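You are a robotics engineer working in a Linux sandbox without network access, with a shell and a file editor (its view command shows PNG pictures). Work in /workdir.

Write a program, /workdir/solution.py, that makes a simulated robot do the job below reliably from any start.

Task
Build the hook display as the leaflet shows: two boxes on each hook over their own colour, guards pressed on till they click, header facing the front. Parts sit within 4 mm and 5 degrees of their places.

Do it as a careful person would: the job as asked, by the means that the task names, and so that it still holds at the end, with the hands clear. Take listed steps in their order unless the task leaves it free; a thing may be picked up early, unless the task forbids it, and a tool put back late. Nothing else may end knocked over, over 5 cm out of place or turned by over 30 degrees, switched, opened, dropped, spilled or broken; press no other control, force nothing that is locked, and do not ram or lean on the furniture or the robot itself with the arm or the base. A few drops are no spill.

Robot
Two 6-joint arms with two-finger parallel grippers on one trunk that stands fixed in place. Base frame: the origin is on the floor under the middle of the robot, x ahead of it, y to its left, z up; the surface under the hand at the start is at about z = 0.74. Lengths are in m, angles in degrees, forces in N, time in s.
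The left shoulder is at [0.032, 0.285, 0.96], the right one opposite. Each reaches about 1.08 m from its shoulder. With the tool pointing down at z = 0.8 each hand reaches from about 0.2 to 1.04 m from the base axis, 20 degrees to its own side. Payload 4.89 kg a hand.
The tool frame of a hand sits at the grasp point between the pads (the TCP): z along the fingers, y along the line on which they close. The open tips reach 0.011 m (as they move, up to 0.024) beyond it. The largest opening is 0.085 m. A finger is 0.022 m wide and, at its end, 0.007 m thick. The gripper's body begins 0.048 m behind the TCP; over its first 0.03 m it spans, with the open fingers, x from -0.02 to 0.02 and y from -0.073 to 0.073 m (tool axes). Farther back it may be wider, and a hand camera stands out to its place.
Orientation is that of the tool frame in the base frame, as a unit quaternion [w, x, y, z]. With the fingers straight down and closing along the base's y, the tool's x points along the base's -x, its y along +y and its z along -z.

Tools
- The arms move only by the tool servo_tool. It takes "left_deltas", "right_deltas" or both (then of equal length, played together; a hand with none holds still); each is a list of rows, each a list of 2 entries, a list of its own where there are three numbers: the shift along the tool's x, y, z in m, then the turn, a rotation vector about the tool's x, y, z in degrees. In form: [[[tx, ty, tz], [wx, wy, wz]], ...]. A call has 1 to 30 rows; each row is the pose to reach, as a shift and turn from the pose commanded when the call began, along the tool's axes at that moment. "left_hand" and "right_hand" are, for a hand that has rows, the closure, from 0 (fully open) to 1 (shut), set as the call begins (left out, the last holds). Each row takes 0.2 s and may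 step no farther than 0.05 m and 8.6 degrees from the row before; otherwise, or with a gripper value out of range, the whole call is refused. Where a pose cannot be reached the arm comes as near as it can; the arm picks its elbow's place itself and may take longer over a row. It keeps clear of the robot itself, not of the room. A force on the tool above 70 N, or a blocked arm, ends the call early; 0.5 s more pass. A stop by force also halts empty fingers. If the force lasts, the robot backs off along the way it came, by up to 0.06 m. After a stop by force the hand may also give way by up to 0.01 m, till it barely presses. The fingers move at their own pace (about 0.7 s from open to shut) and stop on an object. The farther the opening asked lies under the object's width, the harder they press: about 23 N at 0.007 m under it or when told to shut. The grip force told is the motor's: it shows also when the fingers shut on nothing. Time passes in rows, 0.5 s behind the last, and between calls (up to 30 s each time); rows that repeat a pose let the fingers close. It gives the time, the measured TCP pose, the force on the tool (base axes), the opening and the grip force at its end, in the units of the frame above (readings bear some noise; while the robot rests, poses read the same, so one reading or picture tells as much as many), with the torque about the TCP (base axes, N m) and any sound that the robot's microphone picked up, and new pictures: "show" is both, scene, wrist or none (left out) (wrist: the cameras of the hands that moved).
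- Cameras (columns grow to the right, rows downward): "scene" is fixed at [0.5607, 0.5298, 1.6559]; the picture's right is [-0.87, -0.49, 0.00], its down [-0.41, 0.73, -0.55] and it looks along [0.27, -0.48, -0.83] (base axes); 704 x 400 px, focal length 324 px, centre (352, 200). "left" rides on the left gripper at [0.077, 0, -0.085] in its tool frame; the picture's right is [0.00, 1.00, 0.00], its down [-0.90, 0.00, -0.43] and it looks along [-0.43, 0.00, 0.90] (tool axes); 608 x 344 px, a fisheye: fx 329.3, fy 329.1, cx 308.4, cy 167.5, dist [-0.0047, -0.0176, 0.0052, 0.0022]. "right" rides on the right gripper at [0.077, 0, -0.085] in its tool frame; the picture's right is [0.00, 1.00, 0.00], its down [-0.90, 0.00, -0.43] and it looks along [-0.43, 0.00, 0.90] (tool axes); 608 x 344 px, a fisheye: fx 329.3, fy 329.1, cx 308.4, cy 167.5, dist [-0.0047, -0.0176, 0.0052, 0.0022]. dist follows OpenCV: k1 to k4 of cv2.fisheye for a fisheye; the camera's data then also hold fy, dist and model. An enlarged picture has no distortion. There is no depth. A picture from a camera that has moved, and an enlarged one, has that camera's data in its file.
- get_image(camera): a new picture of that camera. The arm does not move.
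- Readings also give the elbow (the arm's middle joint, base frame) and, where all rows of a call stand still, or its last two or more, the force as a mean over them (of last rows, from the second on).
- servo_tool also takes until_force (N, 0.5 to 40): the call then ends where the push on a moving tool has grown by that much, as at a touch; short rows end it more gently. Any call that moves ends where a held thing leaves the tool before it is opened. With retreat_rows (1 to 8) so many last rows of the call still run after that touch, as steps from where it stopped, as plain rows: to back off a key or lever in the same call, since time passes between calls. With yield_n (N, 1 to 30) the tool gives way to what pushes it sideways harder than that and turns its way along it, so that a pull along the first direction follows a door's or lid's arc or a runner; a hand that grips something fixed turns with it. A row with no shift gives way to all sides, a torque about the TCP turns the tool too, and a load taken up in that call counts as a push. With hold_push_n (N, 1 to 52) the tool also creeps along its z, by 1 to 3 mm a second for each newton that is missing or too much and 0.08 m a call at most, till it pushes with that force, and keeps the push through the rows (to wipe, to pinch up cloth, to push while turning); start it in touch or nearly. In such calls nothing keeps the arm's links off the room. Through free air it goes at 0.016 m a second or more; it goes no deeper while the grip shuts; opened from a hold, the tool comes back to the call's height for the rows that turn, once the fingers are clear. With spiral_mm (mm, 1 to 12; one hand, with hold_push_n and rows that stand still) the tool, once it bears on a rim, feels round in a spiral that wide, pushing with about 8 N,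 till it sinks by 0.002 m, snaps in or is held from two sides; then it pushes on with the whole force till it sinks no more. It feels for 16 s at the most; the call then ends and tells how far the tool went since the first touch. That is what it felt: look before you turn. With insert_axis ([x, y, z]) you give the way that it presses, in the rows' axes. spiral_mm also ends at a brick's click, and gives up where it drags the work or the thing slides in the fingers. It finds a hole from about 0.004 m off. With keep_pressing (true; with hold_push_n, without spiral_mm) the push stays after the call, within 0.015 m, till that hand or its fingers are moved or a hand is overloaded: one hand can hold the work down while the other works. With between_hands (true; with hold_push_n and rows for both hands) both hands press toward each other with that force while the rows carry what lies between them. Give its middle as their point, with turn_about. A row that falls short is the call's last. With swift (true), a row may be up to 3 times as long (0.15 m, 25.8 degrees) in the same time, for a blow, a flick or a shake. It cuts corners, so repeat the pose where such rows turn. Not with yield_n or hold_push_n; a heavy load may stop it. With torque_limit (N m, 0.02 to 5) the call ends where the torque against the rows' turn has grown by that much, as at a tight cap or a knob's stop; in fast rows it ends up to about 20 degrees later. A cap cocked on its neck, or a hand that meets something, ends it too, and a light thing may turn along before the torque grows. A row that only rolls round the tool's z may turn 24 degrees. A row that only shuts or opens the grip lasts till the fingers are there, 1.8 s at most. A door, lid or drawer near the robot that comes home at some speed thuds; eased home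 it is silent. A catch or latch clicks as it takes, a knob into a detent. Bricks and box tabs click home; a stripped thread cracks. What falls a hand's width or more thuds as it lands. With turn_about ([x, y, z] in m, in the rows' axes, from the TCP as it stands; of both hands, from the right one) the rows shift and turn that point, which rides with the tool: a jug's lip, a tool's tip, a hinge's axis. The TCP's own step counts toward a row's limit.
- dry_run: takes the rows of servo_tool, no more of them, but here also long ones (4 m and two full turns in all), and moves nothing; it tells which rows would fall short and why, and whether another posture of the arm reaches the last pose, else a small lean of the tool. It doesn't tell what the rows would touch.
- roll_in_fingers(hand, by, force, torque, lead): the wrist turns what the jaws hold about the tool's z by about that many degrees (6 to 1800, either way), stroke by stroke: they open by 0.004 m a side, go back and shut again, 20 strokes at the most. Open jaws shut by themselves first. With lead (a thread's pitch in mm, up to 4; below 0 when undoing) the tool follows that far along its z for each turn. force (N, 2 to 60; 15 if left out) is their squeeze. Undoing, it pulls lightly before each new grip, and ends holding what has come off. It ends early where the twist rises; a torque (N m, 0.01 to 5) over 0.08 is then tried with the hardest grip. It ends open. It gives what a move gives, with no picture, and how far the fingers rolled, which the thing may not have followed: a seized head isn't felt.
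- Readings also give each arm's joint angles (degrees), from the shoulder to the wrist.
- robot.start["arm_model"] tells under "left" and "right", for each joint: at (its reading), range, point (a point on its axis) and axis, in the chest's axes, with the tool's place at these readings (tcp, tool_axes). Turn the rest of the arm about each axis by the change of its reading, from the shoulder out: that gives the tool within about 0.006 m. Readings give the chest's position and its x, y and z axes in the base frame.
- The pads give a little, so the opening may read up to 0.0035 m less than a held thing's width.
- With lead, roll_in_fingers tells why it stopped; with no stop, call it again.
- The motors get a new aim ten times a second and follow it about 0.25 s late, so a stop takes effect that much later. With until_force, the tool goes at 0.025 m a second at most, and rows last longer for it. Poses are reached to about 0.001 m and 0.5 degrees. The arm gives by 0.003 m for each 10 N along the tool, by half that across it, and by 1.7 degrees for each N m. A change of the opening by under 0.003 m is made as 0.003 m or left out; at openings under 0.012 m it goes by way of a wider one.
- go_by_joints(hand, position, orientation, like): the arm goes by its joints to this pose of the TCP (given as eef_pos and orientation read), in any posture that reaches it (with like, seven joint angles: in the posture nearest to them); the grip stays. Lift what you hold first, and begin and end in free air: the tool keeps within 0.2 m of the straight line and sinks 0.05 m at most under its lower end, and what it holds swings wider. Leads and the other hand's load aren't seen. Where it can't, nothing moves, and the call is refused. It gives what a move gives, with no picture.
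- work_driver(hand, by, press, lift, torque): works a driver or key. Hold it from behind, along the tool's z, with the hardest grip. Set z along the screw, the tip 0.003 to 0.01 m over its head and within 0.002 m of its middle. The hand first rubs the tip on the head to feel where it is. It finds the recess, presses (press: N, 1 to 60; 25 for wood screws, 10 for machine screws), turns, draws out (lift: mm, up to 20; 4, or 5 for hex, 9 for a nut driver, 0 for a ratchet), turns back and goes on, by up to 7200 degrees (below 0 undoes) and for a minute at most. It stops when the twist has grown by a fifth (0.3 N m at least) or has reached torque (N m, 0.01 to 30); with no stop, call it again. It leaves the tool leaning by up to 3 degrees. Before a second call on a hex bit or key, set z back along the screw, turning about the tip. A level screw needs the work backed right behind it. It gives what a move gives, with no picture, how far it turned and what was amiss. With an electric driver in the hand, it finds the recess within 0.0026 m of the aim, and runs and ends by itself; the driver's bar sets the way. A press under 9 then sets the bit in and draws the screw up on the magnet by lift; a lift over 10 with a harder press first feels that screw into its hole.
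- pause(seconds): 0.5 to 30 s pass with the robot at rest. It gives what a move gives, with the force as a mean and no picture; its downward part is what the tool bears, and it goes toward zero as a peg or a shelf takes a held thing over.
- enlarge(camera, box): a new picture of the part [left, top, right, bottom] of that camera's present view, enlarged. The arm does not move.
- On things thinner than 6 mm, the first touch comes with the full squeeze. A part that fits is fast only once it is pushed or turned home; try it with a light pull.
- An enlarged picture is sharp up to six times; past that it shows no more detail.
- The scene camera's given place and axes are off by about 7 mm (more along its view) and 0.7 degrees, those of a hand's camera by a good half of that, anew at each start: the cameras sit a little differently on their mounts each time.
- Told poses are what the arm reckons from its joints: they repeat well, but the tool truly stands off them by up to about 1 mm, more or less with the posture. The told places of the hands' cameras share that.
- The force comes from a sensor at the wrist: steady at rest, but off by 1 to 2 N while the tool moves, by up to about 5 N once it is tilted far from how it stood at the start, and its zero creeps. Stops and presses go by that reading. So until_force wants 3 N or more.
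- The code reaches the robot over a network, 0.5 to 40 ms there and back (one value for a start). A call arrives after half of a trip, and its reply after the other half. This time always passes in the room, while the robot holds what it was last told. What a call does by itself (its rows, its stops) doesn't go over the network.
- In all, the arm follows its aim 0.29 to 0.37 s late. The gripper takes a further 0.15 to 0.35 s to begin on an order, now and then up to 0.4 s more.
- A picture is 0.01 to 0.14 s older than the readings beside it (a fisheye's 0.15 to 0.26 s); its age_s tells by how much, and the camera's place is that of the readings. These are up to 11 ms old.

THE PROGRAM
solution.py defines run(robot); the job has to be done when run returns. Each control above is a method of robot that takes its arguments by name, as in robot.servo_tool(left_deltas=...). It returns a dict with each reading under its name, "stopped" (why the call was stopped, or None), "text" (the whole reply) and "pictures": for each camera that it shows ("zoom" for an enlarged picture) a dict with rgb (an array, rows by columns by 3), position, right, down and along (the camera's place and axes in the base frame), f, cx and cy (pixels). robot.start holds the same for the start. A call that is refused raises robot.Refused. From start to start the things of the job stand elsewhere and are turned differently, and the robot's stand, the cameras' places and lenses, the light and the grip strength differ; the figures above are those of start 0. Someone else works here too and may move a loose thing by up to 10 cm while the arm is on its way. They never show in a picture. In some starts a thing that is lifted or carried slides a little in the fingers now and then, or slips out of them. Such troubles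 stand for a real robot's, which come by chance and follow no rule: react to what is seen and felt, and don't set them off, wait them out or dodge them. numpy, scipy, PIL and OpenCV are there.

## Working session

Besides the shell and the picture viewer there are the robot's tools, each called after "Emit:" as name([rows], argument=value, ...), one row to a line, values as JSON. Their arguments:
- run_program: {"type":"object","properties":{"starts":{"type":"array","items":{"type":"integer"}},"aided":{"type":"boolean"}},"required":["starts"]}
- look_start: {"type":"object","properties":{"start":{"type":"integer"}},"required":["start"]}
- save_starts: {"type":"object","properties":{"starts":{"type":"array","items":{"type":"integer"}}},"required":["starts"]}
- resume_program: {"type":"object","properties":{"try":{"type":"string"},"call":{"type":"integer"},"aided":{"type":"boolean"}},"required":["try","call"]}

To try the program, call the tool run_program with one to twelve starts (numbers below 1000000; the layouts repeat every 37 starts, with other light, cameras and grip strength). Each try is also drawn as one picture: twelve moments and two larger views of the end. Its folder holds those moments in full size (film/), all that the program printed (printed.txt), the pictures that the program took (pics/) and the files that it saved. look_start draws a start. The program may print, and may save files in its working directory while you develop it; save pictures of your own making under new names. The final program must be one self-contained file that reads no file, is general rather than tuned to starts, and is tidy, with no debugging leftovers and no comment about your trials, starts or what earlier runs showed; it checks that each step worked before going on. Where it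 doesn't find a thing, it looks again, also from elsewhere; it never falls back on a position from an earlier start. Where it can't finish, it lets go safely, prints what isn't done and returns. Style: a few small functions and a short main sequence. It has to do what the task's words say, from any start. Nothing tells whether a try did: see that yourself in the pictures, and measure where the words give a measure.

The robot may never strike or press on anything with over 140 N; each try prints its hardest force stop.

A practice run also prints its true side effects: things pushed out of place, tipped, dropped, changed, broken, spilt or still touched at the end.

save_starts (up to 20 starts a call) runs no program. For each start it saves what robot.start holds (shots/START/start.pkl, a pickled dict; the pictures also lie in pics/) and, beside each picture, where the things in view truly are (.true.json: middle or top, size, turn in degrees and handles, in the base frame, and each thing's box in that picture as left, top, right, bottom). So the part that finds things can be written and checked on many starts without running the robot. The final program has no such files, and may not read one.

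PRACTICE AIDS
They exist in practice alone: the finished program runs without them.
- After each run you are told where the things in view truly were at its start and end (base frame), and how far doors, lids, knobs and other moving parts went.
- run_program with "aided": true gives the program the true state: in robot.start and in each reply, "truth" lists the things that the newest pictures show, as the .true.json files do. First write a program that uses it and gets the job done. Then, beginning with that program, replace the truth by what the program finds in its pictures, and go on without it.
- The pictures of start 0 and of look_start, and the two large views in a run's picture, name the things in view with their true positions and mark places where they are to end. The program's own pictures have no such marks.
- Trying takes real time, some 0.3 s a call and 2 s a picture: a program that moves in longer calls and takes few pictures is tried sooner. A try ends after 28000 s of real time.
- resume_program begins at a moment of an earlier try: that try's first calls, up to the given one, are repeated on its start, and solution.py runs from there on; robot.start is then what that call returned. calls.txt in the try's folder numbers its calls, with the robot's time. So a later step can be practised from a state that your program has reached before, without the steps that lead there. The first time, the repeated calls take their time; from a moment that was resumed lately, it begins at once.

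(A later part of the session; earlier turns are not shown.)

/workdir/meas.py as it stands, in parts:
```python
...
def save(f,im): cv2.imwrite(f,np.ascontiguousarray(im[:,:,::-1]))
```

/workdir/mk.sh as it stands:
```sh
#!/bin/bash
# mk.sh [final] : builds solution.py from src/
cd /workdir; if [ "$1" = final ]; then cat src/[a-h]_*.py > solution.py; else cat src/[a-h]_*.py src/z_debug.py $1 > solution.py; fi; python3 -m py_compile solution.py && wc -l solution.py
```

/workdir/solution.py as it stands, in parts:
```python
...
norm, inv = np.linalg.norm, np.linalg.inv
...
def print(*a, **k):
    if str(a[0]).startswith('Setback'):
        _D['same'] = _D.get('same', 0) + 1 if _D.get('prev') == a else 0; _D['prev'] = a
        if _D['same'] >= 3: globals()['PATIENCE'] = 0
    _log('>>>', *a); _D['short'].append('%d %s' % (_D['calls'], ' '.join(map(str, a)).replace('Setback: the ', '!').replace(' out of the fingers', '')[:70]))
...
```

Emit:
resume_program(try="037_start31", call=283, aided=true)

```text
start 31: the program ran to its end; ended at 1030 s after 265 calls; force stops 0; side effects: none; picture: runs/046_start31/film.png
truly, at the start (base frame, m): peg panel middle [1.042, -0.371, 0.835], turned -120.0 degrees; header sign middle [0.812, 0.268, 0.768], turned -89.0 degrees; display hook middle [0.824, -0.367, 0.779], turned -91.0 degrees; lens wipes box middle [0.745, 0.174, 0.787], turned 128.0 degrees; lens wipes box middle [0.89, 0.311, 0.787], turned -28.0 degrees; display hook middle [0.823, -0.417, 0.779], turned -91.0 degrees; shoe wipes box middle [0.735, 0.247, 0.787], turned -109.0 degrees; shoe wipes box middle [0.854, 0.095, 0.787], turned -73.0 degrees; display hook middle [0.823, -0.467, 0.779], turned -91.0 degrees; stain wipes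 box middle [0.739, 0.089, 0.787], turned -125.0 degrees; stain wipes box middle [0.924, 0.22, 0.787], turned 146.0 degrees; tip guard middle [0.718, -0.257, 0.75], turned -72.0 degrees; tip guard middle [0.707, -0.294, 0.75], turned -99.0 degrees; tip guard middle [0.72, -0.463, 0.75], turned -61.0 degrees; night pad pack middle [0.466, 0.814, 0.85], turned -1.0 degrees; night pad pack middle [0.597, 0.814, 0.85], turned -1.0 degrees
truly, at the end (base frame, m): peg panel middle [0.884, -0.1, 0.845], turned -90.0 degrees; header sign middle [0.883, -0.1, 0.949], turned -90.0 degrees; display hook middle [0.845, -0.024, 0.895], turned -90.0 degrees; lens wipes box middle [0.832, -0.024, 0.847], turned 90.0 degrees; lens wipes box middle [0.859, -0.024, 0.847], turned -90.0 degrees; display hook middle [0.845, -0.099, 0.895], turned -90.0 degrees; shoe wipes box middle [0.833, -0.099, 0.847], turned -90.0 degrees; shoe wipes box middle [0.856, -0.099, 0.847], turned 90.0 degrees; display hook middle [0.845, -0.176, 0.895], turned -90.0 degrees; stain wipes box middle [0.833, -0.176, 0.847], turned -90.0 degrees; stain wipes box middle [0.855, -0.176, 0.847], turned 90.0 degrees; tip guard middle [0.801, -0.024, 0.883], turned -88.0 degrees; tip guard middle [0.801, -0.099, 0.883], turned -90.0 degrees; tip guard middle [0.801, -0.176, 0.883], turned -93.0 degrees; night pad pack middle [0.65, 0.812, 1.117], turned 1.0 degrees
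TRUE panel 1.1; hook 2.1; box 2 -1 -2 -1 -0 -0 2.5; guard 2.4; header 2.0
307 The guard over teal met resistance; lining it up again. | 375 The guard over red met resistance; lining it up again. | 408 The header met resistance; lining it up again. | 413 The header met resistance; lining it up again. | 423 amiss header [-4.8 -0.5  2.3] 0.8 | 453 amiss front red box [-6.2 -0.1 -0.8] 0.2 | 453 amiss front yellow box [-4.1  0.  -0.8] 0.6 | 453 amiss front teal box [-3.7  0. ... ['545 The display is built.'] | real 1048 s
```

```bash
cd /workdir && grep -E "PICK|  at |heard|>>>|CHECK|REHANG|stopped" runs/046_start31/log.txt | sed 's/\] \[[^]]*\]$/]/' | cut -c1-105 | head -64; ./mk.sh final && cp solution.py final_047.py
```

```text
283   0s PICK guard right grip 0 cost 1.8 [ 718.3 -257.   750. ]
299 614s      at [-0.4 -0.4  0.9] [0.3 0.7 3. ]
304 625s      at [-3.9  1.2  1.3] [-12.3   0.9   5.1]
305 626s      at [ 0.1 -0.2  0.1] [0.6 0.9 3.5]
307 630s >>> The guard over teal met resistance; lining it up again.
308 631s      at [ 0.5 -0.1  0.1] [0.7 1.3 2.9]
313 638s      at [-0.4 -0.1  0.2] [0.3 1.2 3.1]
318 649s      at [ 0.3 -0.1 -0.1] [0.1 1.6 3.6]
319 650s    heard:  snap
319 650s      at [-5.   0.7  1.1] [-14.9  -0.3   5.1]
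325 657s CHECK guard over teal [-0.4  0.8  0.2] 0.4 deg done
325 657s PICK guard right grip 0 cost 1.5 [ 707.4 -293.9  750. ]
340 687s      at [ 0.1  0.4 -0.3] [-0.1  0.2  3.1]
345 698s      at [ 0.1  0.3 -0.7] [-0.2  0.7  3.2]
346 699s    heard:  snap
346 699s      at [-5.6  0.5  0.3] [-14.6  -1.2   4.2]
352 706s CHECK guard over yellow [-1.6  0.   0.4] 0.1 deg done
352 706s PICK guard right grip 0 cost 1.4 [ 720.3 -463.4  750. ]
367 733s      at [-1.3  0.7  0.7] [0.  0.4 3.7]
372 744s      at [-3.3  0.1  2.8] [-9.2  0.2  7.5]
373 746s      at [ 0.2 -0.4 -0.2] [0.7 0.8 3.1]
375 749s >>> The guard over red met resistance; lining it up again.
376 750s      at [-0.3  0.1  0.6] [0.4 0.4 2.9]
381 757s      at [-0.  -0.4  0.2] [0.3 0.8 3.3]
386 768s      at [-0.4 -0.5 -0.2] [-0.6  0.5  3.2]
387 769s    heard:  snap
387 769s      at [-5.7  0.3  0.5] [-16.4  -0.2   3.3]
393 776s CHECK guard over red [-1.4 -0.1  0.3] 0.8 deg done
393 776s PICK header left grip 56 cost 1.8 [810.6 267.4 768. ]
408 805s    stopped: row 5 (left hand): the force on the tool changed by as much as was asked; the comman
408 805s      at [-0.4 -0.   8.4] [-1.5 -1.5  3.9]
408 805s >>> The header met resistance; lining it up again.
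413 811s    stopped: row 5 (left hand): the force on the tool changed by as much as was asked; the comman
413 811s      at [ 0.  -0.3  9.2] [-1.8 -1.   2.8]
413 811s >>> The header met resistance; lining it up again.
423 821s CHECK header [-4.8 -0.5  2.3] 0.8 deg NOT DONE
423 821s >>> amiss header [-4.8 -0.5  2.3] 0.8
423 821s PICK header right grip 0 cost 0.7 [ 880.3 -100.3  951.3]
442 851s CHECK header [ 0.4  0.1 -0.1] 0.3 deg done
453 876s CHECK header [-0.  -0.5 -0.2] 0.4 deg done
453 876s CHECK guard over red [-0.3 -0.2  0. ] 0.9 deg done
453 876s CHECK guard over yellow [-0.8  0.1 -0.2] 0.6 deg done
453 876s CHECK guard over teal [ 0.8  0.4 -0.1] 0.4 deg done
453 876s CHECK front red box [-6.2 -0.1 -0.8] 0.2 deg NOT DONE
453 876s >>> amiss front red box [-6.2 -0.1 -0.8] 0.2
453 876s CHECK front yellow box [-4.1  0.  -0.8] 0.6 deg NOT DONE
453 876s >>> amiss front yellow box [-4.1  0.  -0.8] 0.6
453 876s CHECK front teal box [-3.7  0.3  0.6] 0.4 deg NOT DONE
453 876s >>> amiss front teal box [-3.7  0.3  0.6] 0.4
453 876s CHECK rear red box [-8.6 -0.3 -0.5] 0.3 deg NOT DONE
453 876s >>> amiss rear red box [-8.6 -0.3 -0.5] 0.3
453 876s CHECK rear yellow box [-6.4  0.1 -0.4] 0.1 deg NOT DONE
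453 876s >>> amiss rear yellow box [-6.4  0.1 -0.4] 0.1
453 876s CHECK rear teal box [2.2 0.3 0.2] 1.0 deg done
453 876s REHANG rear yellow box right grip 30
469 908s CHECK rear yellow box [-0.3 -0.   0.5] 1.3 deg done
469 908s REHANG rear red box right grip 30
484 927s CHECK rear red box [-1.6 -0.7  0.5] 1.4 deg done
484 927s REHANG front teal box right grip 30
500 953s CHECK front teal box [-0.5  0.5  0.4] 0.3 deg done
500 953s REHANG front yellow box right grip 30
515 973s CHECK front yellow box [ 0.3 -0.3 -0.5] 0.4 deg done
515 973s REHANG front red box right grip 30
530 992s CHECK front red box [-0.  -0.6  0.6] 0.2 deg done
1989 solution.py
```

Emit:
run_program(starts=[222001,222005,222007,222013,222022,222026])

```text
start 222001: the program ran to its end; ended at 757 s after 384 calls; force stops 0; side effects: none; picture: runs/047_start222001/film.png
truly, at the start (base frame, m): peg panel middle [1.012, -0.428, 0.835], turned -103.0 degrees; header sign middle [1.042, 0.027, 0.768], turned -66.0 degrees; display hook middle [0.878, -0.357, 0.779], turned -90.0 degrees; lens wipes box middle [0.726, 0.152, 0.787], turned -90.0 degrees; lens wipes box middle [0.797, 0.193, 0.787], turned -78.0 degrees; display hook middle [0.878, -0.407, 0.779], turned -90.0 degrees; shoe wipes box middle [0.875, 0.315, 0.787], turned -94.0 degrees; shoe wipes box middle [0.904, 0.082, 0.787], turned -118.0 degrees; display hook middle [0.878, -0.457, 0.779], turned -90.0 degrees; stain wipes box middle [0.74, 0.079, 0.787], turned -101.0 degrees; stain wipes box middle [0.945, 0.191, 0.787], turned -119.0 degrees; tip guard middle [0.685, -0.274, 0.75], turned -61.0 degrees; tip guard middle [0.731, -0.288, 0.75], turned 106.0 degrees; tip guard middle [0.784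, -0.332, 0.75], turned -80.0 degrees; hook rest middle [0.906, -0.407, 0.768], turned -90.0 degrees; display foot middle [0.845, -0.1, 0.763], turned -90.0 degrees
truly, at the end (base frame, m): peg panel middle [0.884, -0.1, 0.845], turned -90.0 degrees; header sign middle [0.883, -0.1, 0.949], turned -90.0 degrees; display hook middle [0.845, -0.024, 0.895], turned -90.0 degrees; lens wipes box middle [0.832, -0.024, 0.847], turned -90.0 degrees; lens wipes box middle [0.857, -0.024, 0.847], turned -90.0 degrees; display hook middle [0.845, -0.1, 0.895], turned -90.0 degrees; shoe wipes box middle [0.833, -0.1, 0.847], turned -90.0 degrees; shoe wipes box middle [0.859, -0.1, 0.847], turned -90.0 degrees; display hook middle [0.845, -0.176, 0.895], turned -90.0 degrees; stain wipes box middle [0.833, -0.176, 0.847], turned -90.0 degrees; stain wipes box middle [0.857, -0.176, 0.847], turned -90.0 degrees; tip guard middle [0.801, -0.024, 0.883], turned -91.0 degrees; tip guard middle [0.801, -0.1, 0.883], turned 89.0 degrees; tip guard middle [0.801, -0.176, 0.883], turned -91.0 degrees
Setback: the guard is not where it was.
The display is built.

start 222005: the program ran to its end; ended at 1213 s after 600 calls; force stops 0; side effects: none; picture: runs/047_start222005/film.png
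truly, at the start (base frame, m): peg panel middle [0.994, -0.21, 0.835], turned -101.0 degrees; header sign middle [0.922, 0.211, 0.768], turned -58.0 degrees; display hook middle [0.8, -0.244, 0.779], turned -90.0 degrees; lens wipes box middle [0.691, 0.261, 0.787], turned -87.0 degrees; lens wipes box middle [0.777, 0.339, 0.787], turned -155.0 degrees; display hook middle [0.8, -0.294, 0.779], turned -90.0 degrees; shoe wipes box middle [0.746, 0.217, 0.787], turned -56.0 degrees; shoe wipes box middle [0.775, 0.123, 0.787], turned -91.0 degrees; display hook middle [0.8, -0.344, 0.779], turned -90.0 degrees; stain wipes box middle [0.707, 0.143, 0.787], turned 177.0 degrees; stain wipes box middle [0.822, 0.259, 0.787], turned -70.0 degrees; tip guard middle [0.683, -0.222, 0.75], turned 144.0 degrees; tip guard middle [0.721, -0.27, 0.75], turned -96.0 degrees; tip guard middle [0.784, -0.431, 0.75], turned -86.0 degrees; hook rest middle [0.828, -0.294, 0.768], turned -90.0 degrees
truly, at the end (base frame, m): peg panel middle [0.834, -0.05, 0.845], turned -90.0 degrees; header sign middle [0.833, -0.05, 0.949], turned -90.0 degrees; display hook middle [0.795, 0.026, 0.895], turned -90.0 degrees; lens wipes box middle [0.808, 0.026, 0.847], turned -90.0 degrees; lens wipes box middle [0.781, 0.026, 0.847], turned -90.0 degrees; display hook middle [0.795, -0.049, 0.895], turned -90.0 degrees; shoe wipes box middle [0.783, -0.049, 0.847], turned -90.0 degrees; shoe wipes box middle [0.805, -0.049, 0.847], turned -90.0 degrees; display hook middle [0.795, -0.126, 0.895], turned -90.0 degrees; stain wipes box middle [0.806, -0.126, 0.847], turned 90.0 degrees; stain wipes box middle [0.781, -0.126, 0.847], turned 90.0 degrees; tip guard middle [0.751, 0.026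, 0.883], turned 86.0 degrees; tip guard middle [0.751, -0.049, 0.883], turned -90.0 degrees; tip guard middle [0.751, -0.126, 0.883], turned -91.0 degrees
The panel met resistance; lining it up again.
Setback: the red box slipped out of the fingers.
Setback: the header slipped out of the fingers.
Setback: the header slipped out of the fingers.
The display is built.

start 222007: the program ran to its end; ended at 812 s after 421 calls; force stops 0; side effects: none; picture: runs/047_start222007/film.png
truly, at the start (base frame, m): peg panel middle [0.999, -0.243, 0.835], turned -78.0 degrees; header sign middle [0.948, 0.165, 0.768], turned -67.0 degrees; display hook middle [0.829, -0.285, 0.779], turned -106.0 degrees; lens wipes box middle [0.665, 0.229, 0.787], turned -82.0 degrees; lens wipes box middle [0.864, 0.344, 0.787], turned 144.0 degrees; display hook middle [0.815, -0.333, 0.779], turned -106.0 degrees; shoe wipes box middle [0.784, 0.259, 0.787], turned 86.0 degrees; shoe wipes box middle [0.777, 0.16, 0.787], turned 37.0 degrees; display hook middle [0.801, -0.381, 0.779], turned -106.0 degrees; stain wipes box middle [0.641, 0.052, 0.787], turned -100.0 degrees; stain wipes box middle [0.825, 0.264, 0.787], turned -90.0 degrees; tip guard middle [0.746, -0.26, 0.75], turned -125.0 degrees; tip guard middle [0.636, -0.262, 0.75], turned -121.0 degrees; tip guard middle [0.723, -0.309, 0.75], turned -57.0 degrees; hook rest middle [0.842, -0.341, 0.768], turned -106.0 degrees; display foot middle [0.795, -0.05, 0.763], turned -90.0 degrees
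truly, at the end (base frame, m): peg panel middle [0.834, -0.05, 0.845], turned -90.0 degrees; header sign middle [0.833, -0.05, 0.949], turned -90.0 degrees; display hook middle [0.795, 0.026, 0.895], turned -90.0 degrees; lens wipes box middle [0.807, 0.026, 0.847], turned -90.0 degrees; lens wipes box middle [0.785, 0.026, 0.847], turned 90.0 degrees; display hook middle [0.795, -0.05, 0.895], turned -90.0 degrees; shoe wipes box middle [0.805, -0.05, 0.847], turned 90.0 degrees; shoe wipes box middle [0.782, -0.05, 0.847], turned 90.0 degrees; display hook middle [0.795, -0.125, 0.895], turned -90.0 degrees; stain wipes box middle [0.805, -0.125, 0.847], turned -90.0 degrees; stain wipes box middle [0.783, -0.125, 0.847], turned -90.0 degrees; tip guard middle [0.751, 0.026, 0.883], turned -89.0 degrees; tip guard middle [0.751, -0.125, 0.883], turned -89.0 degrees; tip guard middle [0.751, -0.05, 0.883], turned -92.0 degrees
Setback: no part for the guard over red has been found that can be gripped.
The display is built.

start 222013: the program ran to its end; ended at 784 s after 402 calls; force stops 0; side effects: none; picture: runs/047_start222013/film.png
truly, at the start (base frame, m): peg panel middle [0.999, -0.323, 0.835], turned -101.0 degrees; header sign middle [0.99, 0.016, 0.768], turned -87.0 degrees; display hook middle [0.867, -0.307, 0.779], turned -102.0 degrees; lens wipes box middle [0.65, 0.172, 0.787], turned -93.0 degrees; lens wipes box middle [0.932, 0.252, 0.787], turned -72.0 degrees; display hook middle [0.857, -0.356, 0.779], turned -102.0 degrees; shoe wipes box middle [0.84, 0.314, 0.787], turned 85.0 degrees; shoe wipes box middle [0.92, 0.076, 0.787], turned 17.0 degrees; display hook middle [0.847, -0.405, 0.779], turned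 -102.0 degrees; stain wipes box middle [0.685, 0.024, 0.787], turned -95.0 degrees; stain wipes box middle [0.854, 0.096, 0.787], turned -126.0 degrees; tip guard middle [0.699, -0.26, 0.75], turned -125.0 degrees; tip guard middle [0.682, -0.319, 0.75], turned -117.0 degrees; tip guard middle [0.633, -0.423, 0.75], turned -94.0 degrees; display foot middle [0.795, -0.1, 0.763], turned -90.0 degrees; hook rest middle [0.885, -0.361, 0.768], turned -102.0 degrees
truly, at the end (base frame, m): peg panel middle [0.834, -0.1, 0.845], turned -90.0 degrees; header sign middle [0.833, -0.1, 0.949], turned -90.0 degrees; display hook middle [0.795, -0.023, 0.895], turned -90.0 degrees; lens wipes box middle [0.783, -0.023, 0.847], turned -90.0 degrees; lens wipes box middle [0.805, -0.023, 0.847], turned -90.0 degrees; display hook middle [0.795, -0.099, 0.895], turned -90.0 degrees; shoe wipes box middle [0.807, -0.099, 0.847], turned 90.0 degrees; shoe wipes box middle [0.782, -0.099, 0.847], turned 90.0 degrees; display hook middle [0.795, -0.175, 0.895], turned -90.0 degrees; stain wipes box middle [0.806, -0.175, 0.847], turned -90.0 degrees; stain wipes box middle [0.782, -0.175, 0.847], turned -90.0 degrees; tip guard middle [0.751, -0.023, 0.883], turned -90.0 degrees; tip guard middle [0.751, -0.099, 0.883], turned -90.0 degrees; tip guard middle [0.751, -0.175, 0.883], turned -91.0 degrees
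The guard over red met resistance; lining it up again.
The display is built.

start 222022: the program ran to its end; ended at 863 s after 466 calls; force stops 0; side effects: none; picture: runs/047_start222022/film.png
truly, at the start (base frame, m): peg panel middle [1.005, -0.221, 0.835], turned -84.0 degrees; header sign middle [0.985, 0.08, 0.768], turned 110.0 degrees; display hook middle [0.808, -0.198, 0.779], turned -91.0 degrees; lens wipes box middle [0.768, 0.245, 0.787], turned 50.0 degrees; lens wipes box middle [0.922, 0.403, 0.787], turned -68.0 degrees; display hook middle [0.807, -0.248, 0.779], turned -91.0 degrees; shoe wipes box middle [0.818, 0.392, 0.787], turned -119.0 degrees; shoe wipes box middle [0.864, 0.215, 0.787], turned -89.0 degrees; display hook middle [0.807, -0.298, 0.779], turned -91.0 degrees; stain wipes box middle [0.668, 0.199, 0.787], turned -59.0 degrees; stain wipes box middle [0.77, 0.174, 0.787], turned -104.0 degrees; tip guard middle [0.637, -0.095, 0.75], turned -61.0 degrees; tip guard middle [0.662, -0.247, 0.75], turned 156.0 degrees; tip guard middle [0.787, -0.375, 0.75], turned -126.0 degrees; hook rest middle [0.835, -0.249, 0.768], turned -91.0 degrees; display foot middle [0.795, 0.0, 0.763], turned -90.0 degrees
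truly, at the end (base frame, m): peg panel middle [0.834, 0.0, 0.845], turned -90.0 degrees; header sign middle [0.833, 0.001, 0.949], turned -90.0 degrees; display hook middle [0.795, 0.077, 0.895], turned -90.0 degrees; lens wipes box middle [0.805, 0.077, 0.847], turned 90.0 degrees; lens wipes box middle [0.783, 0.077, 0.847], turned -90.0 degrees; display hook middle [0.795, 0.001, 0.895], turned -90.0 degrees; shoe wipes box middle [0.782, 0.001, 0.847], turned -90.0 degrees; shoe wipes box middle [0.805, 0.001, 0.847], turned -90.0 degrees; display hook middle [0.795, -0.075, 0.895], turned -90.0 degrees; stain wipes box middle [0.805, -0.075, 0.847], turned -90.0 degrees; stain wipes box middle [0.783, -0.075, 0.847], turned -90.0 degrees; tip guard middle [0.751, 0.077, 0.883], turned -86.0 degrees; tip guard middle [0.751, 0.001, 0.883], turned 85.0 degrees; tip guard middle [0.751, -0.075, 0.883], turned -91.0 degrees
The display is built.

start 222026: the program ran to its end; ended at 854 s after 426 calls; force stops 0; side effects: none; picture: runs/047_start222026/film.png
truly, at the start (base frame, m): peg panel middle [1.014, -0.44, 0.835], turned -82.0 degrees; header sign middle [0.956, 0.19, 0.768], turned -34.0 degrees; display hook middle [0.886, -0.405, 0.779], turned -108.0 degrees; lens wipes box middle [0.769, 0.087, 0.787], turned -88.0 degrees; lens wipes box middle [0.803, 0.227, 0.787], turned -116.0 degrees; display hook middle [0.87, -0.452, 0.779], turned -108.0 degrees; shoe wipes box middle [0.709, 0.241, 0.787], turned -67.0 degrees; shoe wipes box middle [0.957, 0.025, 0.787], turned -55.0 degrees; display hook middle [0.855, -0.5, 0.779], turned -108.0 degrees; stain wipes box middle [0.839, 0.041, 0.787], turned -77.0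 degrees; stain wipes box middle [0.891, 0.055, 0.787], turned -74.0 degrees; tip guard middle [0.776, -0.328, 0.75], turned -81.0 degrees; tip guard middle [0.696, -0.354, 0.75], turned -103.0 degrees; tip guard middle [0.812, -0.394, 0.75], turned -66.0 degrees; display foot middle [0.795, -0.15, 0.763], turned -90.0 degrees
truly, at the end (base frame, m): peg panel middle [0.834, -0.15, 0.845], turned -90.0 degrees; header sign middle [0.833, -0.149, 0.949], turned -90.0 degrees; display hook middle [0.795, -0.074, 0.895], turned -90.0 degrees; lens wipes box middle [0.807, -0.074, 0.847], turned -90.0 degrees; lens wipes box middle [0.78, -0.074, 0.847], turned -90.0 degrees; display hook middle [0.795, -0.15, 0.895], turned -90.0 degrees; shoe wipes box middle [0.806, -0.15, 0.847], turned -90.0 degrees; shoe wipes box middle [0.783, -0.15, 0.847], turned -90.0 degrees; display hook middle [0.795, -0.225, 0.895], turned -90.0 degrees; stain wipes box middle [0.805, -0.225, 0.847], turned -90.0 degrees; stain wipes box middle [0.783, -0.225, 0.847], turned -90.0 degrees; tip guard middle [0.751, -0.074, 0.883], turned -91.0 degrees; tip guard middle [0.751, -0.225, 0.883], turned -90.0 degrees; tip guard middle [0.751, -0.15, 0.883], turned -92.0 degrees; night pad pack middle [0.547, 0.764, 0.85], turned -1.0 degrees; night pad pack middle [0.416, 0.764, 0.85], turned -1.0 degrees
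Setback: no part for the guard over red has been found that can be gripped.
The display is built.
```

Emit:
run_program(starts=[222009,222014,222017,222029,222031,222032])

```text
start 222009: the program ran to its end; ended at 865 s after 459 calls; force stops 0; side effects: none; picture: runs/048_start222009/film.png
truly, at the start (base frame, m): peg panel middle [1.061, -0.301, 0.835], turned -108.0 degrees; header sign middle [1.018, 0.123, 0.768], turned -133.0 degrees; display hook middle [0.906, -0.308, 0.779], turned -106.0 degrees; lens wipes box middle [0.701, 0.185, 0.787], turned -114.0 degrees; lens wipes box middle [0.804, 0.246, 0.787], turned -52.0 degrees; display hook middle [0.892, -0.356, 0.779], turned -106.0 degrees; shoe wipes box middle [0.685, 0.31, 0.787], turned -88.0 degrees; shoe wipes box middle [0.887, 0.124, 0.787], turned -146.0 degrees; display hook middle [0.879, -0.405, 0.779], turned -106.0 degrees; stain wipes box middle [0.722, 0.078, 0.787], turned -98.0 degrees; stain wipes box middle [0.886, 0.211, 0.787], turned -126.0 degrees; tip guard middle [0.853, -0.21, 0.75], turned -84.0 degrees; tip guard middle [0.744, -0.227, 0.75], turned -116.0 degrees; tip guard middle [0.815, -0.333, 0.75], turned 177.0 degrees; hook rest middle [0.919, -0.364, 0.768], turned -106.0 degrees; display foot middle [0.845, -0.05, 0.763], turned -90.0 degrees
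truly, at the end (base frame, m): peg panel middle [0.884, -0.05, 0.845], turned -90.0 degrees; header sign middle [0.883, -0.05, 0.949], turned -90.0 degrees; display hook middle [0.845, 0.026, 0.895], turned -90.0 degrees; lens wipes box middle [0.855, 0.026, 0.847], turned -90.0 degrees; lens wipes box middle [0.832, 0.026, 0.847], turned -90.0 degrees; display hook middle [0.845, -0.05, 0.895], turned -90.0 degrees; shoe wipes box middle [0.855, -0.05, 0.847], turned -90.0 degrees; shoe wipes box middle [0.833, -0.05, 0.847], turned -90.0 degrees; display hook middle [0.845, -0.125, 0.895], turned -90.0 degrees; stain wipes box middle [0.856, -0.125, 0.847], turned -90.0 degrees; stain wipes box middle [0.833, -0.125, 0.847], turned -90.0 degrees; tip guard middle [0.801, 0.026, 0.883], turned -91.0 degrees; tip guard middle [0.801, -0.05, 0.883], turned -89.0 degrees; tip guard middle [0.801, -0.125, 0.883], turned -84.0 degrees
The display is built.

start 222014: the program ran to its end; ended at 864 s after 456 calls; force stops 0; side effects: none; picture: runs/048_start222014/film.png
truly, at the start (base frame, m): peg panel middle [1.031, -0.394, 0.835], turned -60.0 degrees; header sign middle [0.937, 0.242, 0.768], turned 101.0 degrees; display hook middle [0.828, -0.33, 0.779], turned -78.0 degrees; lens wipes box middle [0.704, 0.201, 0.787], turned -106.0 degrees; lens wipes box middle [0.81, 0.272, 0.787], turned -98.0 degrees; display hook middle [0.838, -0.379, 0.779], turned -78.0 degrees; shoe wipes box middle [0.809, 0.176, 0.787], turned -108.0 degrees; shoe wipes box middle [0.926, 0.1, 0.787], turned 3.0 degrees; display hook middle [0.848, -0.427, 0.779], turned -78.0 degrees; stain wipes box middle [0.72, 0.114, 0.787], turned -83.0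 degrees; stain wipes box middle [0.863, 0.131, 0.787], turned -109.0 degrees; tip guard middle [0.766, -0.275, 0.75], turned -62.0 degrees; tip guard middle [0.697, -0.332, 0.75], turned -108.0 degrees; tip guard middle [0.698, -0.39, 0.75], turned -84.0 degrees
truly, at the end (base frame, m): peg panel middle [0.884, -0.1, 0.845], turned -90.0 degrees; header sign middle [0.883, -0.1, 0.949], turned -90.0 degrees; display hook middle [0.845, -0.024, 0.895], turned -90.0 degrees; lens wipes box middle [0.832, -0.024, 0.847], turned -90.0 degrees; lens wipes box middle [0.856, -0.024, 0.847], turned -90.0 degrees; display hook middle [0.845, -0.1, 0.895], turned -90.0 degrees; shoe wipes box middle [0.858, -0.1, 0.847], turned -90.0 degrees; shoe wipes box middle [0.836, -0.1, 0.847], turned 90.0 degrees; display hook middle [0.845, -0.176, 0.895], turned -90.0 degrees; stain wipes box middle [0.833, -0.176, 0.847], turned -91.0 degrees; stain wipes box middle [0.855, -0.176, 0.847], turned -91.0 degrees; tip guard middle [0.801, -0.024, 0.883], turned -92.0 degrees; tip guard middle [0.801, -0.1, 0.883], turned -90.0 degrees; tip guard middle [0.801, -0.176, 0.883], turned -91.0 degrees
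The guard over teal met resistance; lining it up again.
The display is built.

start 222017: the program ran to its end; ended at 861 s after 447 calls; force stops 0; side effects: none; picture: runs/048_start222017/film.png
truly, at the start (base frame, m): peg panel middle [1.022, -0.307, 0.835], turned -94.0 degrees; header sign middle [0.982, 0.309, 0.768], turned 103.0 degrees; display hook middle [0.894, -0.174, 0.779], turned -104.0 degrees; lens wipes box middle [0.791, 0.279, 0.787], turned 75.0 degrees; lens wipes box middle [0.828, 0.416, 0.787], turned -76.0 degrees; display hook middle [0.882, -0.223, 0.779], turned -104.0 degrees; shoe wipes box middle [0.718, 0.283, 0.787], turned -123.0 degrees; shoe wipes box middle [0.975, 0.162, 0.787], turned 28.0 degrees; display hook middle [0.87, -0.271, 0.779], turned -104.0 degrees; stain wipes box middle [0.88, 0.194, 0.787], turned -76.0 degrees; stain wipes box middle [0.905, 0.284, 0.787], turned -81.0 degrees; tip guard middle [0.783, -0.262, 0.75], turned -53.0 degrees; tip guard middle [0.775, -0.183, 0.75], turned -118.0 degrees; tip guard middle [0.698, -0.347, 0.75], turned -121.0 degrees
truly, at the end (base frame, m): peg panel middle [0.884, 0.0, 0.845], turned -90.0 degrees; header sign middle [0.883, 0.001, 0.949], turned -90.0 degrees; display hook middle [0.845, -0.076, 0.895], turned -90.0 degrees; lens wipes box middle [0.858, 0.076, 0.847], turned 90.0 degrees; lens wipes box middle [0.832, 0.076, 0.847], turned -90.0 degrees; display hook middle [0.845, 0.076, 0.895], turned -90.0 degrees; shoe wipes box middle [0.859, 0.001, 0.847], turned -90.0 degrees; shoe wipes box middle [0.833, 0.001, 0.847], turned 90.0 degrees; display hook middle [0.845, 0.001, 0.895], turned -90.0 degrees;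 stain wipes box middle [0.858, -0.076, 0.847], turned -90.0 degrees; stain wipes box middle [0.836, -0.076, 0.847], turned -90.0 degrees; tip guard middle [0.801, 0.001, 0.883], turned -92.0 degrees; tip guard middle [0.801, 0.076, 0.883], turned -90.0 degrees; tip guard middle [0.801, -0.076, 0.883], turned -90.0 degrees
Setback: the yellow box slipped out of the fingers.
The display is built.

start 222029: the program ran to its end; ended at 698 s after 360 calls; force stops 0; side effects: none; picture: runs/048_start222029/film.png
truly, at the start (base frame, m): peg panel middle [0.978, -0.305, 0.835], turned -110.0 degrees; header sign middle [0.969, 0.18, 0.768], turned 100.0 degrees; display hook middle [0.826, -0.305, 0.779], turned -102.0 degrees; lens wipes box middle [0.764, 0.211, 0.787], turned -115.0 degrees; lens wipes box middle [0.896, 0.348, 0.787], turned -57.0 degrees; display hook middle [0.815, -0.354, 0.779], turned -102.0 degrees; shoe wipes box middle [0.694, 0.31, 0.787], turned -71.0 degrees; shoe wipes box middle [0.885, 0.131, 0.787], turned -122.0 degrees; display hook middle [0.805, -0.403, 0.779], turned -102.0 degrees; stain wipes box middle [0.658, 0.098, 0.787], turned -114.0 degrees; stain wipes box middle [0.807, 0.134, 0.787], turned 155.0 degrees; tip guard middle [0.646, -0.152, 0.75], turned -90.0 degrees; tip guard middle [0.726, -0.214, 0.75], turned -55.0 degrees; tip guard middle [0.651, -0.248, 0.75], turned -61.0 degrees; hook rest middle [0.843, -0.359, 0.768], turned -102.0 degrees
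truly, at the end (base frame, m): peg panel middle [0.834, -0.05, 0.845], turned -90.0 degrees; header sign middle [0.833, -0.049, 0.949], turned -90.0 degrees; display hook middle [0.795, 0.026, 0.895], turned -90.0 degrees; lens wipes box middle [0.806, 0.026, 0.847], turned -90.0 degrees; lens wipes box middle [0.784, 0.026, 0.847], turned -90.0 degrees; display hook middle [0.795, -0.05, 0.895], turned -90.0 degrees; shoe wipes box middle [0.807, -0.05, 0.847], turned -90.0 degrees; shoe wipes box middle [0.782, -0.05, 0.847], turned -90.0 degrees; display hook middle [0.795, -0.126, 0.895], turned -90.0 degrees; stain wipes box middle [0.808, -0.126, 0.847], turned -90.0 degrees; stain wipes box middle [0.784, -0.126, 0.847], turned -90.0 degrees; tip guard middle [0.751, 0.026, 0.883], turned -90.0 degrees; tip guard middle [0.751, -0.05, 0.883], turned -92.0 degrees; tip guard middle [0.751, -0.126, 0.883], turned -91.0 degrees
The display is built.

start 222031: the program ran to its end; ended at 1178 s after 542 calls; force stops 0; side effects: none; picture: runs/048_start222031/film.png
truly, at the start (base frame, m): peg panel middle [1.042, -0.371, 0.835], turned -120.0 degrees; header sign middle [0.812, 0.268, 0.768], turned -89.0 degrees; display hook middle [0.824, -0.367, 0.779], turned -91.0 degrees; lens wipes box middle [0.745, 0.174, 0.787], turned 128.0 degrees; lens wipes box middle [0.89, 0.311, 0.787], turned -28.0 degrees; display hook middle [0.823, -0.417, 0.779], turned -91.0 degrees; shoe wipes box middle [0.735, 0.247, 0.787], turned -109.0 degrees; shoe wipes box middle [0.854, 0.095, 0.787], turned -73.0 degrees; display hook middle [0.823, -0.467, 0.779], turned -91.0 degrees; stain wipes box middle [0.739, 0.089, 0.787], turned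 -125.0 degrees; stain wipes box middle [0.924, 0.22, 0.787], turned 146.0 degrees; tip guard middle [0.718, -0.257, 0.75], turned -72.0 degrees; tip guard middle [0.707, -0.294, 0.75], turned -99.0 degrees; tip guard middle [0.72, -0.463, 0.75], turned -61.0 degrees; hook rest middle [0.851, -0.417, 0.768], turned -91.0 degrees
truly, at the end (base frame, m): peg panel middle [0.884, -0.1, 0.845], turned -90.0 degrees; header sign middle [0.883, -0.099, 0.949], turned -90.0 degrees; display hook middle [0.845, -0.023, 0.895], turned -90.0 degrees; lens wipes box middle [0.833, -0.023, 0.847], turned 90.0 degrees; lens wipes box middle [0.858, -0.023, 0.847], turned -90.0 degrees; display hook middle [0.845, -0.099, 0.895], turned -90.0 degrees; shoe wipes box middle [0.831, -0.099, 0.847], turned -90.0 degrees; shoe wipes box middle [0.856, -0.099, 0.847], turned -90.0 degrees; display hook middle [0.845, -0.175, 0.895], turned -90.0 degrees; stain wipes box middle [0.856, -0.175, 0.847], turned -90.0 degrees; stain wipes box middle [0.833, -0.175, 0.847], turned 90.0 degrees; tip guard middle [0.801, -0.023, 0.883], turned -91.0 degrees; tip guard middle [0.801, -0.099, 0.883], turned -90.0 degrees; tip guard middle [0.801, -0.175, 0.883], turned -93.0 degrees
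Setback: the red box slipped out of the fingers.
Setback: the red box did not come along.
Setback: the header slipped out of the fingers.
The display is built.

start 222032: the program ran to its end; ended at 816 s after 413 calls; force stops 0; side effects: none; picture: runs/048_start222032/film.png
truly, at the start (base frame, m): peg panel middle [1.028, -0.358, 0.835], turned -61.0 degrees; header sign middle [0.939, 0.172, 0.768], turned 70.0 degrees; display hook middle [0.831, -0.338, 0.779], turned -117.0 degrees; lens wipes box middle [0.777, 0.188, 0.787], turned -107.0 degrees; lens wipes box middle [0.848, 0.314, 0.787], turned -53.0 degrees; display hook middle [0.808, -0.382, 0.779], turned -117.0 degrees; shoe wipes box middle [0.719, 0.318, 0.787], turned -121.0 degrees; shoe wipes box middle [0.932, 0.01, 0.787], turned -83.0 degrees; display hook middle [0.786, -0.427, 0.779], turned -117.0 degrees; stain wipes box middle [0.652, 0.008, 0.787], turned -55.0 degrees; stain wipes box middle [0.846, 0.094, 0.787], turned -136.0 degrees; tip guard middle [0.637, -0.314, 0.75], turned -166.0 degrees; tip guard middle [0.746, -0.319, 0.75], turned -36.0 degrees; tip guard middle [0.639, -0.417, 0.75], turned -108.0 degrees; hook rest middle [0.833, -0.395, 0.768], turned -117.0 degrees
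truly, at the end (base frame, m): peg panel middle [0.834, -0.1, 0.845], turned -90.0 degrees; header sign middle [0.833, -0.099, 0.949], turned -90.0 degrees; display hook middle [0.795, -0.023, 0.895], turned -90.0 degrees; lens wipes box middle [0.807, -0.023, 0.847], turned -90.0 degrees; lens wipes box middle [0.783, -0.023, 0.847], turned -90.0 degrees; display hook middle [0.795, -0.099, 0.895], turned -90.0 degrees; shoe wipes box middle [0.806, -0.099, 0.847], turned -90.0 degrees; shoe wipes box middle [0.781, -0.099, 0.847], turned -90.0 degrees; display hook middle [0.795, -0.175, 0.895], turned -90.0 degrees; stain wipes box middle [0.806, -0.175, 0.847], turned -90.0 degrees; stain wipes box middle [0.781, -0.175, 0.847], turned -90.0 degrees; tip guard middle [0.751, -0.099, 0.883], turned -86.0 degrees; tip guard middle [0.751, -0.023, 0.883], turned -103.0 degrees; tip guard middle [0.751, -0.175, 0.883], turned -90.0 degrees
The display is built.
```

```bash
cd /workdir && cmp solution.py final_047.py && cmp solution.py runs/048_start222032/solution.py && cmp solution.py runs/047_start222001/solution.py && echo "solution.py is the tested file" && grep -cE "open\(|pickle|np\.load|imread|truth" solution.py; python3 - <<'E'
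import numpy as np, glob
from PIL import Image, ImageDraw
# foot xy; panel; header; hook/guard ys; boxes (x rear, x front, y)
R={222001:((845,-100),(884,-100),(883,-100),(-24,-100,-176),[(857,832),(859,833),(857,833)]),
222005:((795,-50),(834,-50),(833,-50),(26,-49,-126),[(808,781),(805,783),(806,781)]),
222007:((795,-50),(834,-50),(833,-50),(26,-50,-125),[(807,785),(805,782),(805,783)]),
222013:((795,-100),(834,-100),(833,-100),(-23,-99,-175),[(805,783),(807,782),(806,782)]),
222022:((795,0),(834,0),(833,1),(77,1,-75),[(805,783),(805,782),(805,783)]),
222026:((795,-150),(834,-150),(833,-149),(-74,-150,-225),[(807,780),(806,783),(805,783)]),
222009:((845,-50),(884,-50),(883,-50),(26,-50,-125),[(855,832),(855,833),(856,833)]),
222014:((845,-100),(884,-100),(883,-100),(-24,-100,-176),[(856,832),(858,836),(855,833)]),
222017:((845,0),(884,0),(883,1),(76,1,-76),[(858,832),(859,833),(858,836)]),
222029:((795,-50),(834,-50),(833,-49),(26,-50,-126),[(806,784),(807,782),(808,784)]),
222031:((845,-100),(884,-100),(883,-99),(-23,-99,-175),[(858,833),(856,831),(856,833)]),
222032:((795,-100),(834,-100),(833,-99),(-23,-99,-175),[(807,783),(806,781),(806,781)])}
n=lambda *v: np.linalg.norm(v)
for s,(f,p,h,ys,B) in R.items():
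    dy=[y-f[1]-t for y,t in zip(ys,(76,0,-76))]
    print(s,'panel %.1f header %.1f hooks %.1f guards %.1f boxes %.1f'%(n(p[0]-f[0]-40,p[1]-f[1],0.5),n(h[0]-f[0]-40,h[1]-f[1]),max(n(1,d,1.5) for d in dy),max(n(1,d,2) for d in dy),max(n(x-f[0]-t,d) for b,d in zip(B,dy) for x,t in zip(b,(12.5,-12)))))
ds=sorted(glob.glob('runs/047_*')+glob.glob('runs/048_*')); W=340
sheet=Image.new('RGB',(W*4,W*3))
for i,d in enumerate(ds):
    z=sorted(glob.glob(d+'/pics/*_zoom.png'),key=lambda f:int(f.split('/')[-1].split('_')[0]))
    im=Image.open(z[-1]).convert('RGB').rotate(180); im.thumbnail((W,W))
    ImageDraw.Draw(im).text((4,W-14),d.split('start')[-1],fill=(255,0,255)); sheet.paste(im,((i%4)*W,(i//4)*W))
sheet.save('v/end_047_048.png')
E
cat runs/047_*/printed.txt runs/048_*/printed.txt | sort | uniq -c; grep -l slipped runs/04[78]_*/printed.txt | wc -l
```

```text
solution.py is the tested file
0
222001 panel 1.1 header 2.0 hooks 1.8 guards 2.2 boxes 1.5
222005 panel 1.1 header 2.0 hooks 2.1 guards 2.4 boxes 2.7
222007 panel 1.1 header 2.0 hooks 2.1 guards 2.4 boxes 2.7
222013 panel 1.1 header 2.0 hooks 2.1 guards 2.4 boxes 2.7
222022 panel 1.1 header 2.2 hooks 2.1 guards 2.4 boxes 2.7
222026 panel 1.1 header 2.2 hooks 2.1 guards 2.4 boxes 3.0
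222009 panel 1.1 header 2.0 hooks 2.1 guards 2.4 boxes 2.5
222014 panel 1.1 header 2.0 hooks 1.8 guards 2.2 boxes 3.0
222017 panel 1.1 header 2.2 hooks 2.1 guards 2.4 boxes 3.0
222029 panel 1.1 header 2.2 hooks 1.8 guards 2.2 boxes 1.5
222031 panel 1.1 header 2.2 hooks 2.1 guards 2.4 boxes 2.2
222032 panel 1.1 header 2.2 hooks 2.1 guards 2.4 boxes 2.2
      2 Setback: no part for the guard over red has been found that can be gripped.
      1 Setback: the guard is not where it was.
      3 Setback: the header slipped out of the fingers.
      1 Setback: the red box did not come along.
      2 Setback: the red box slipped out of the fingers.
      1 Setback: the yellow box slipped out of the fingers.
     12 The display is built.
      1 The guard over red met resistance; lining it up again.
      1 The guard over teal met resistance; lining it up again.
      1 The panel met resistance; lining it up again.
3
```

View /workdir/v/end_047_048.png

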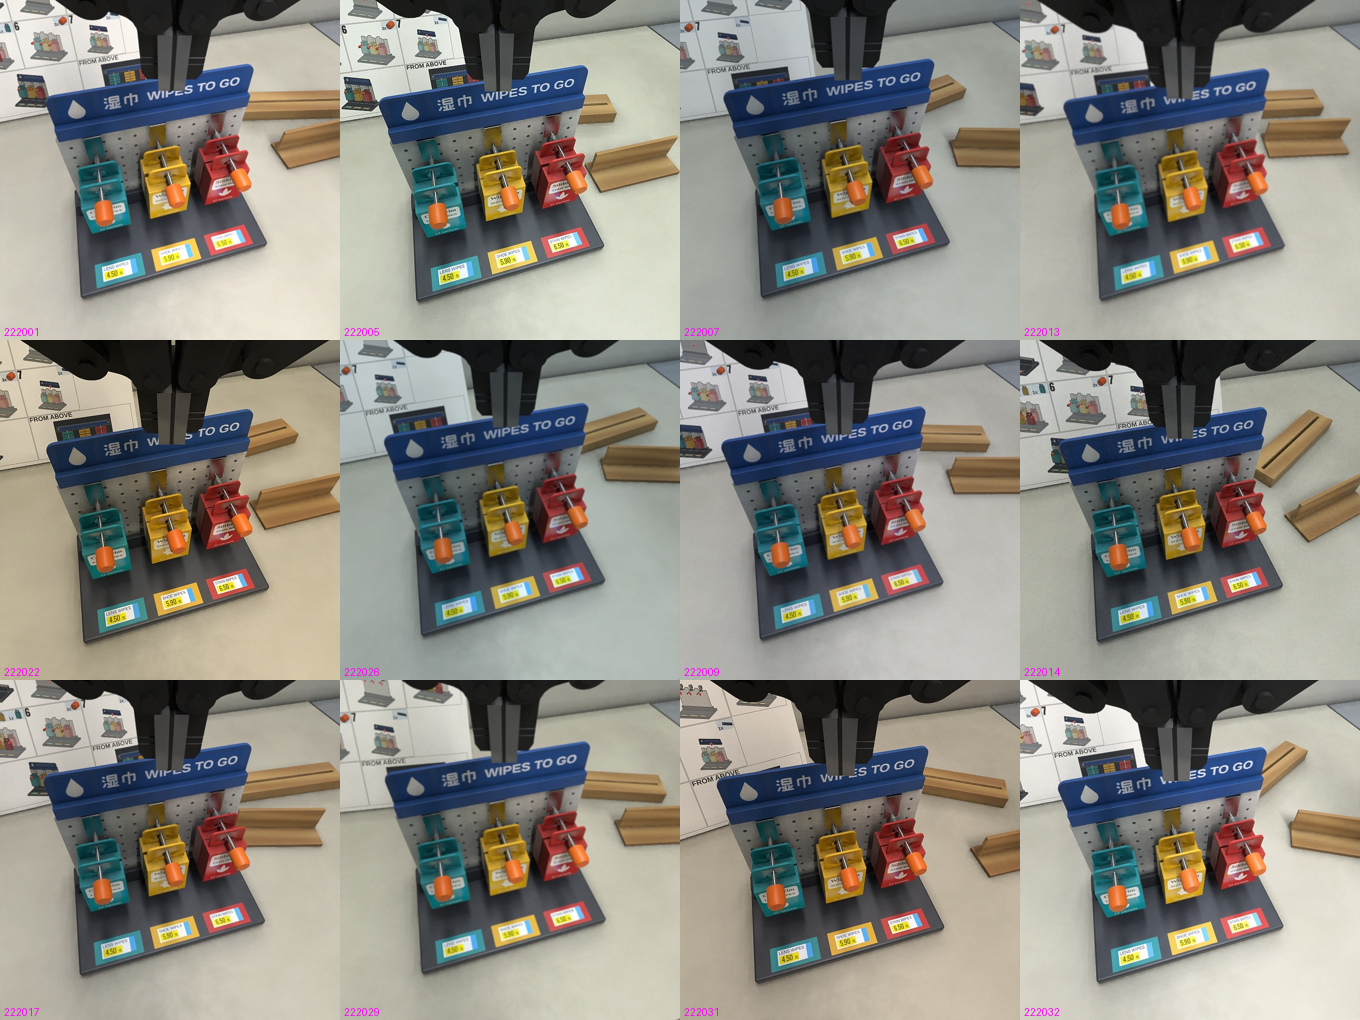

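```bash
cd /workdir && cmp solution.py final_047.py && echo identical && python3 -m py_compile solution.py && echo compiles && wc -l solution.py
```

```text
identical
compiles
1989 solution.py
```

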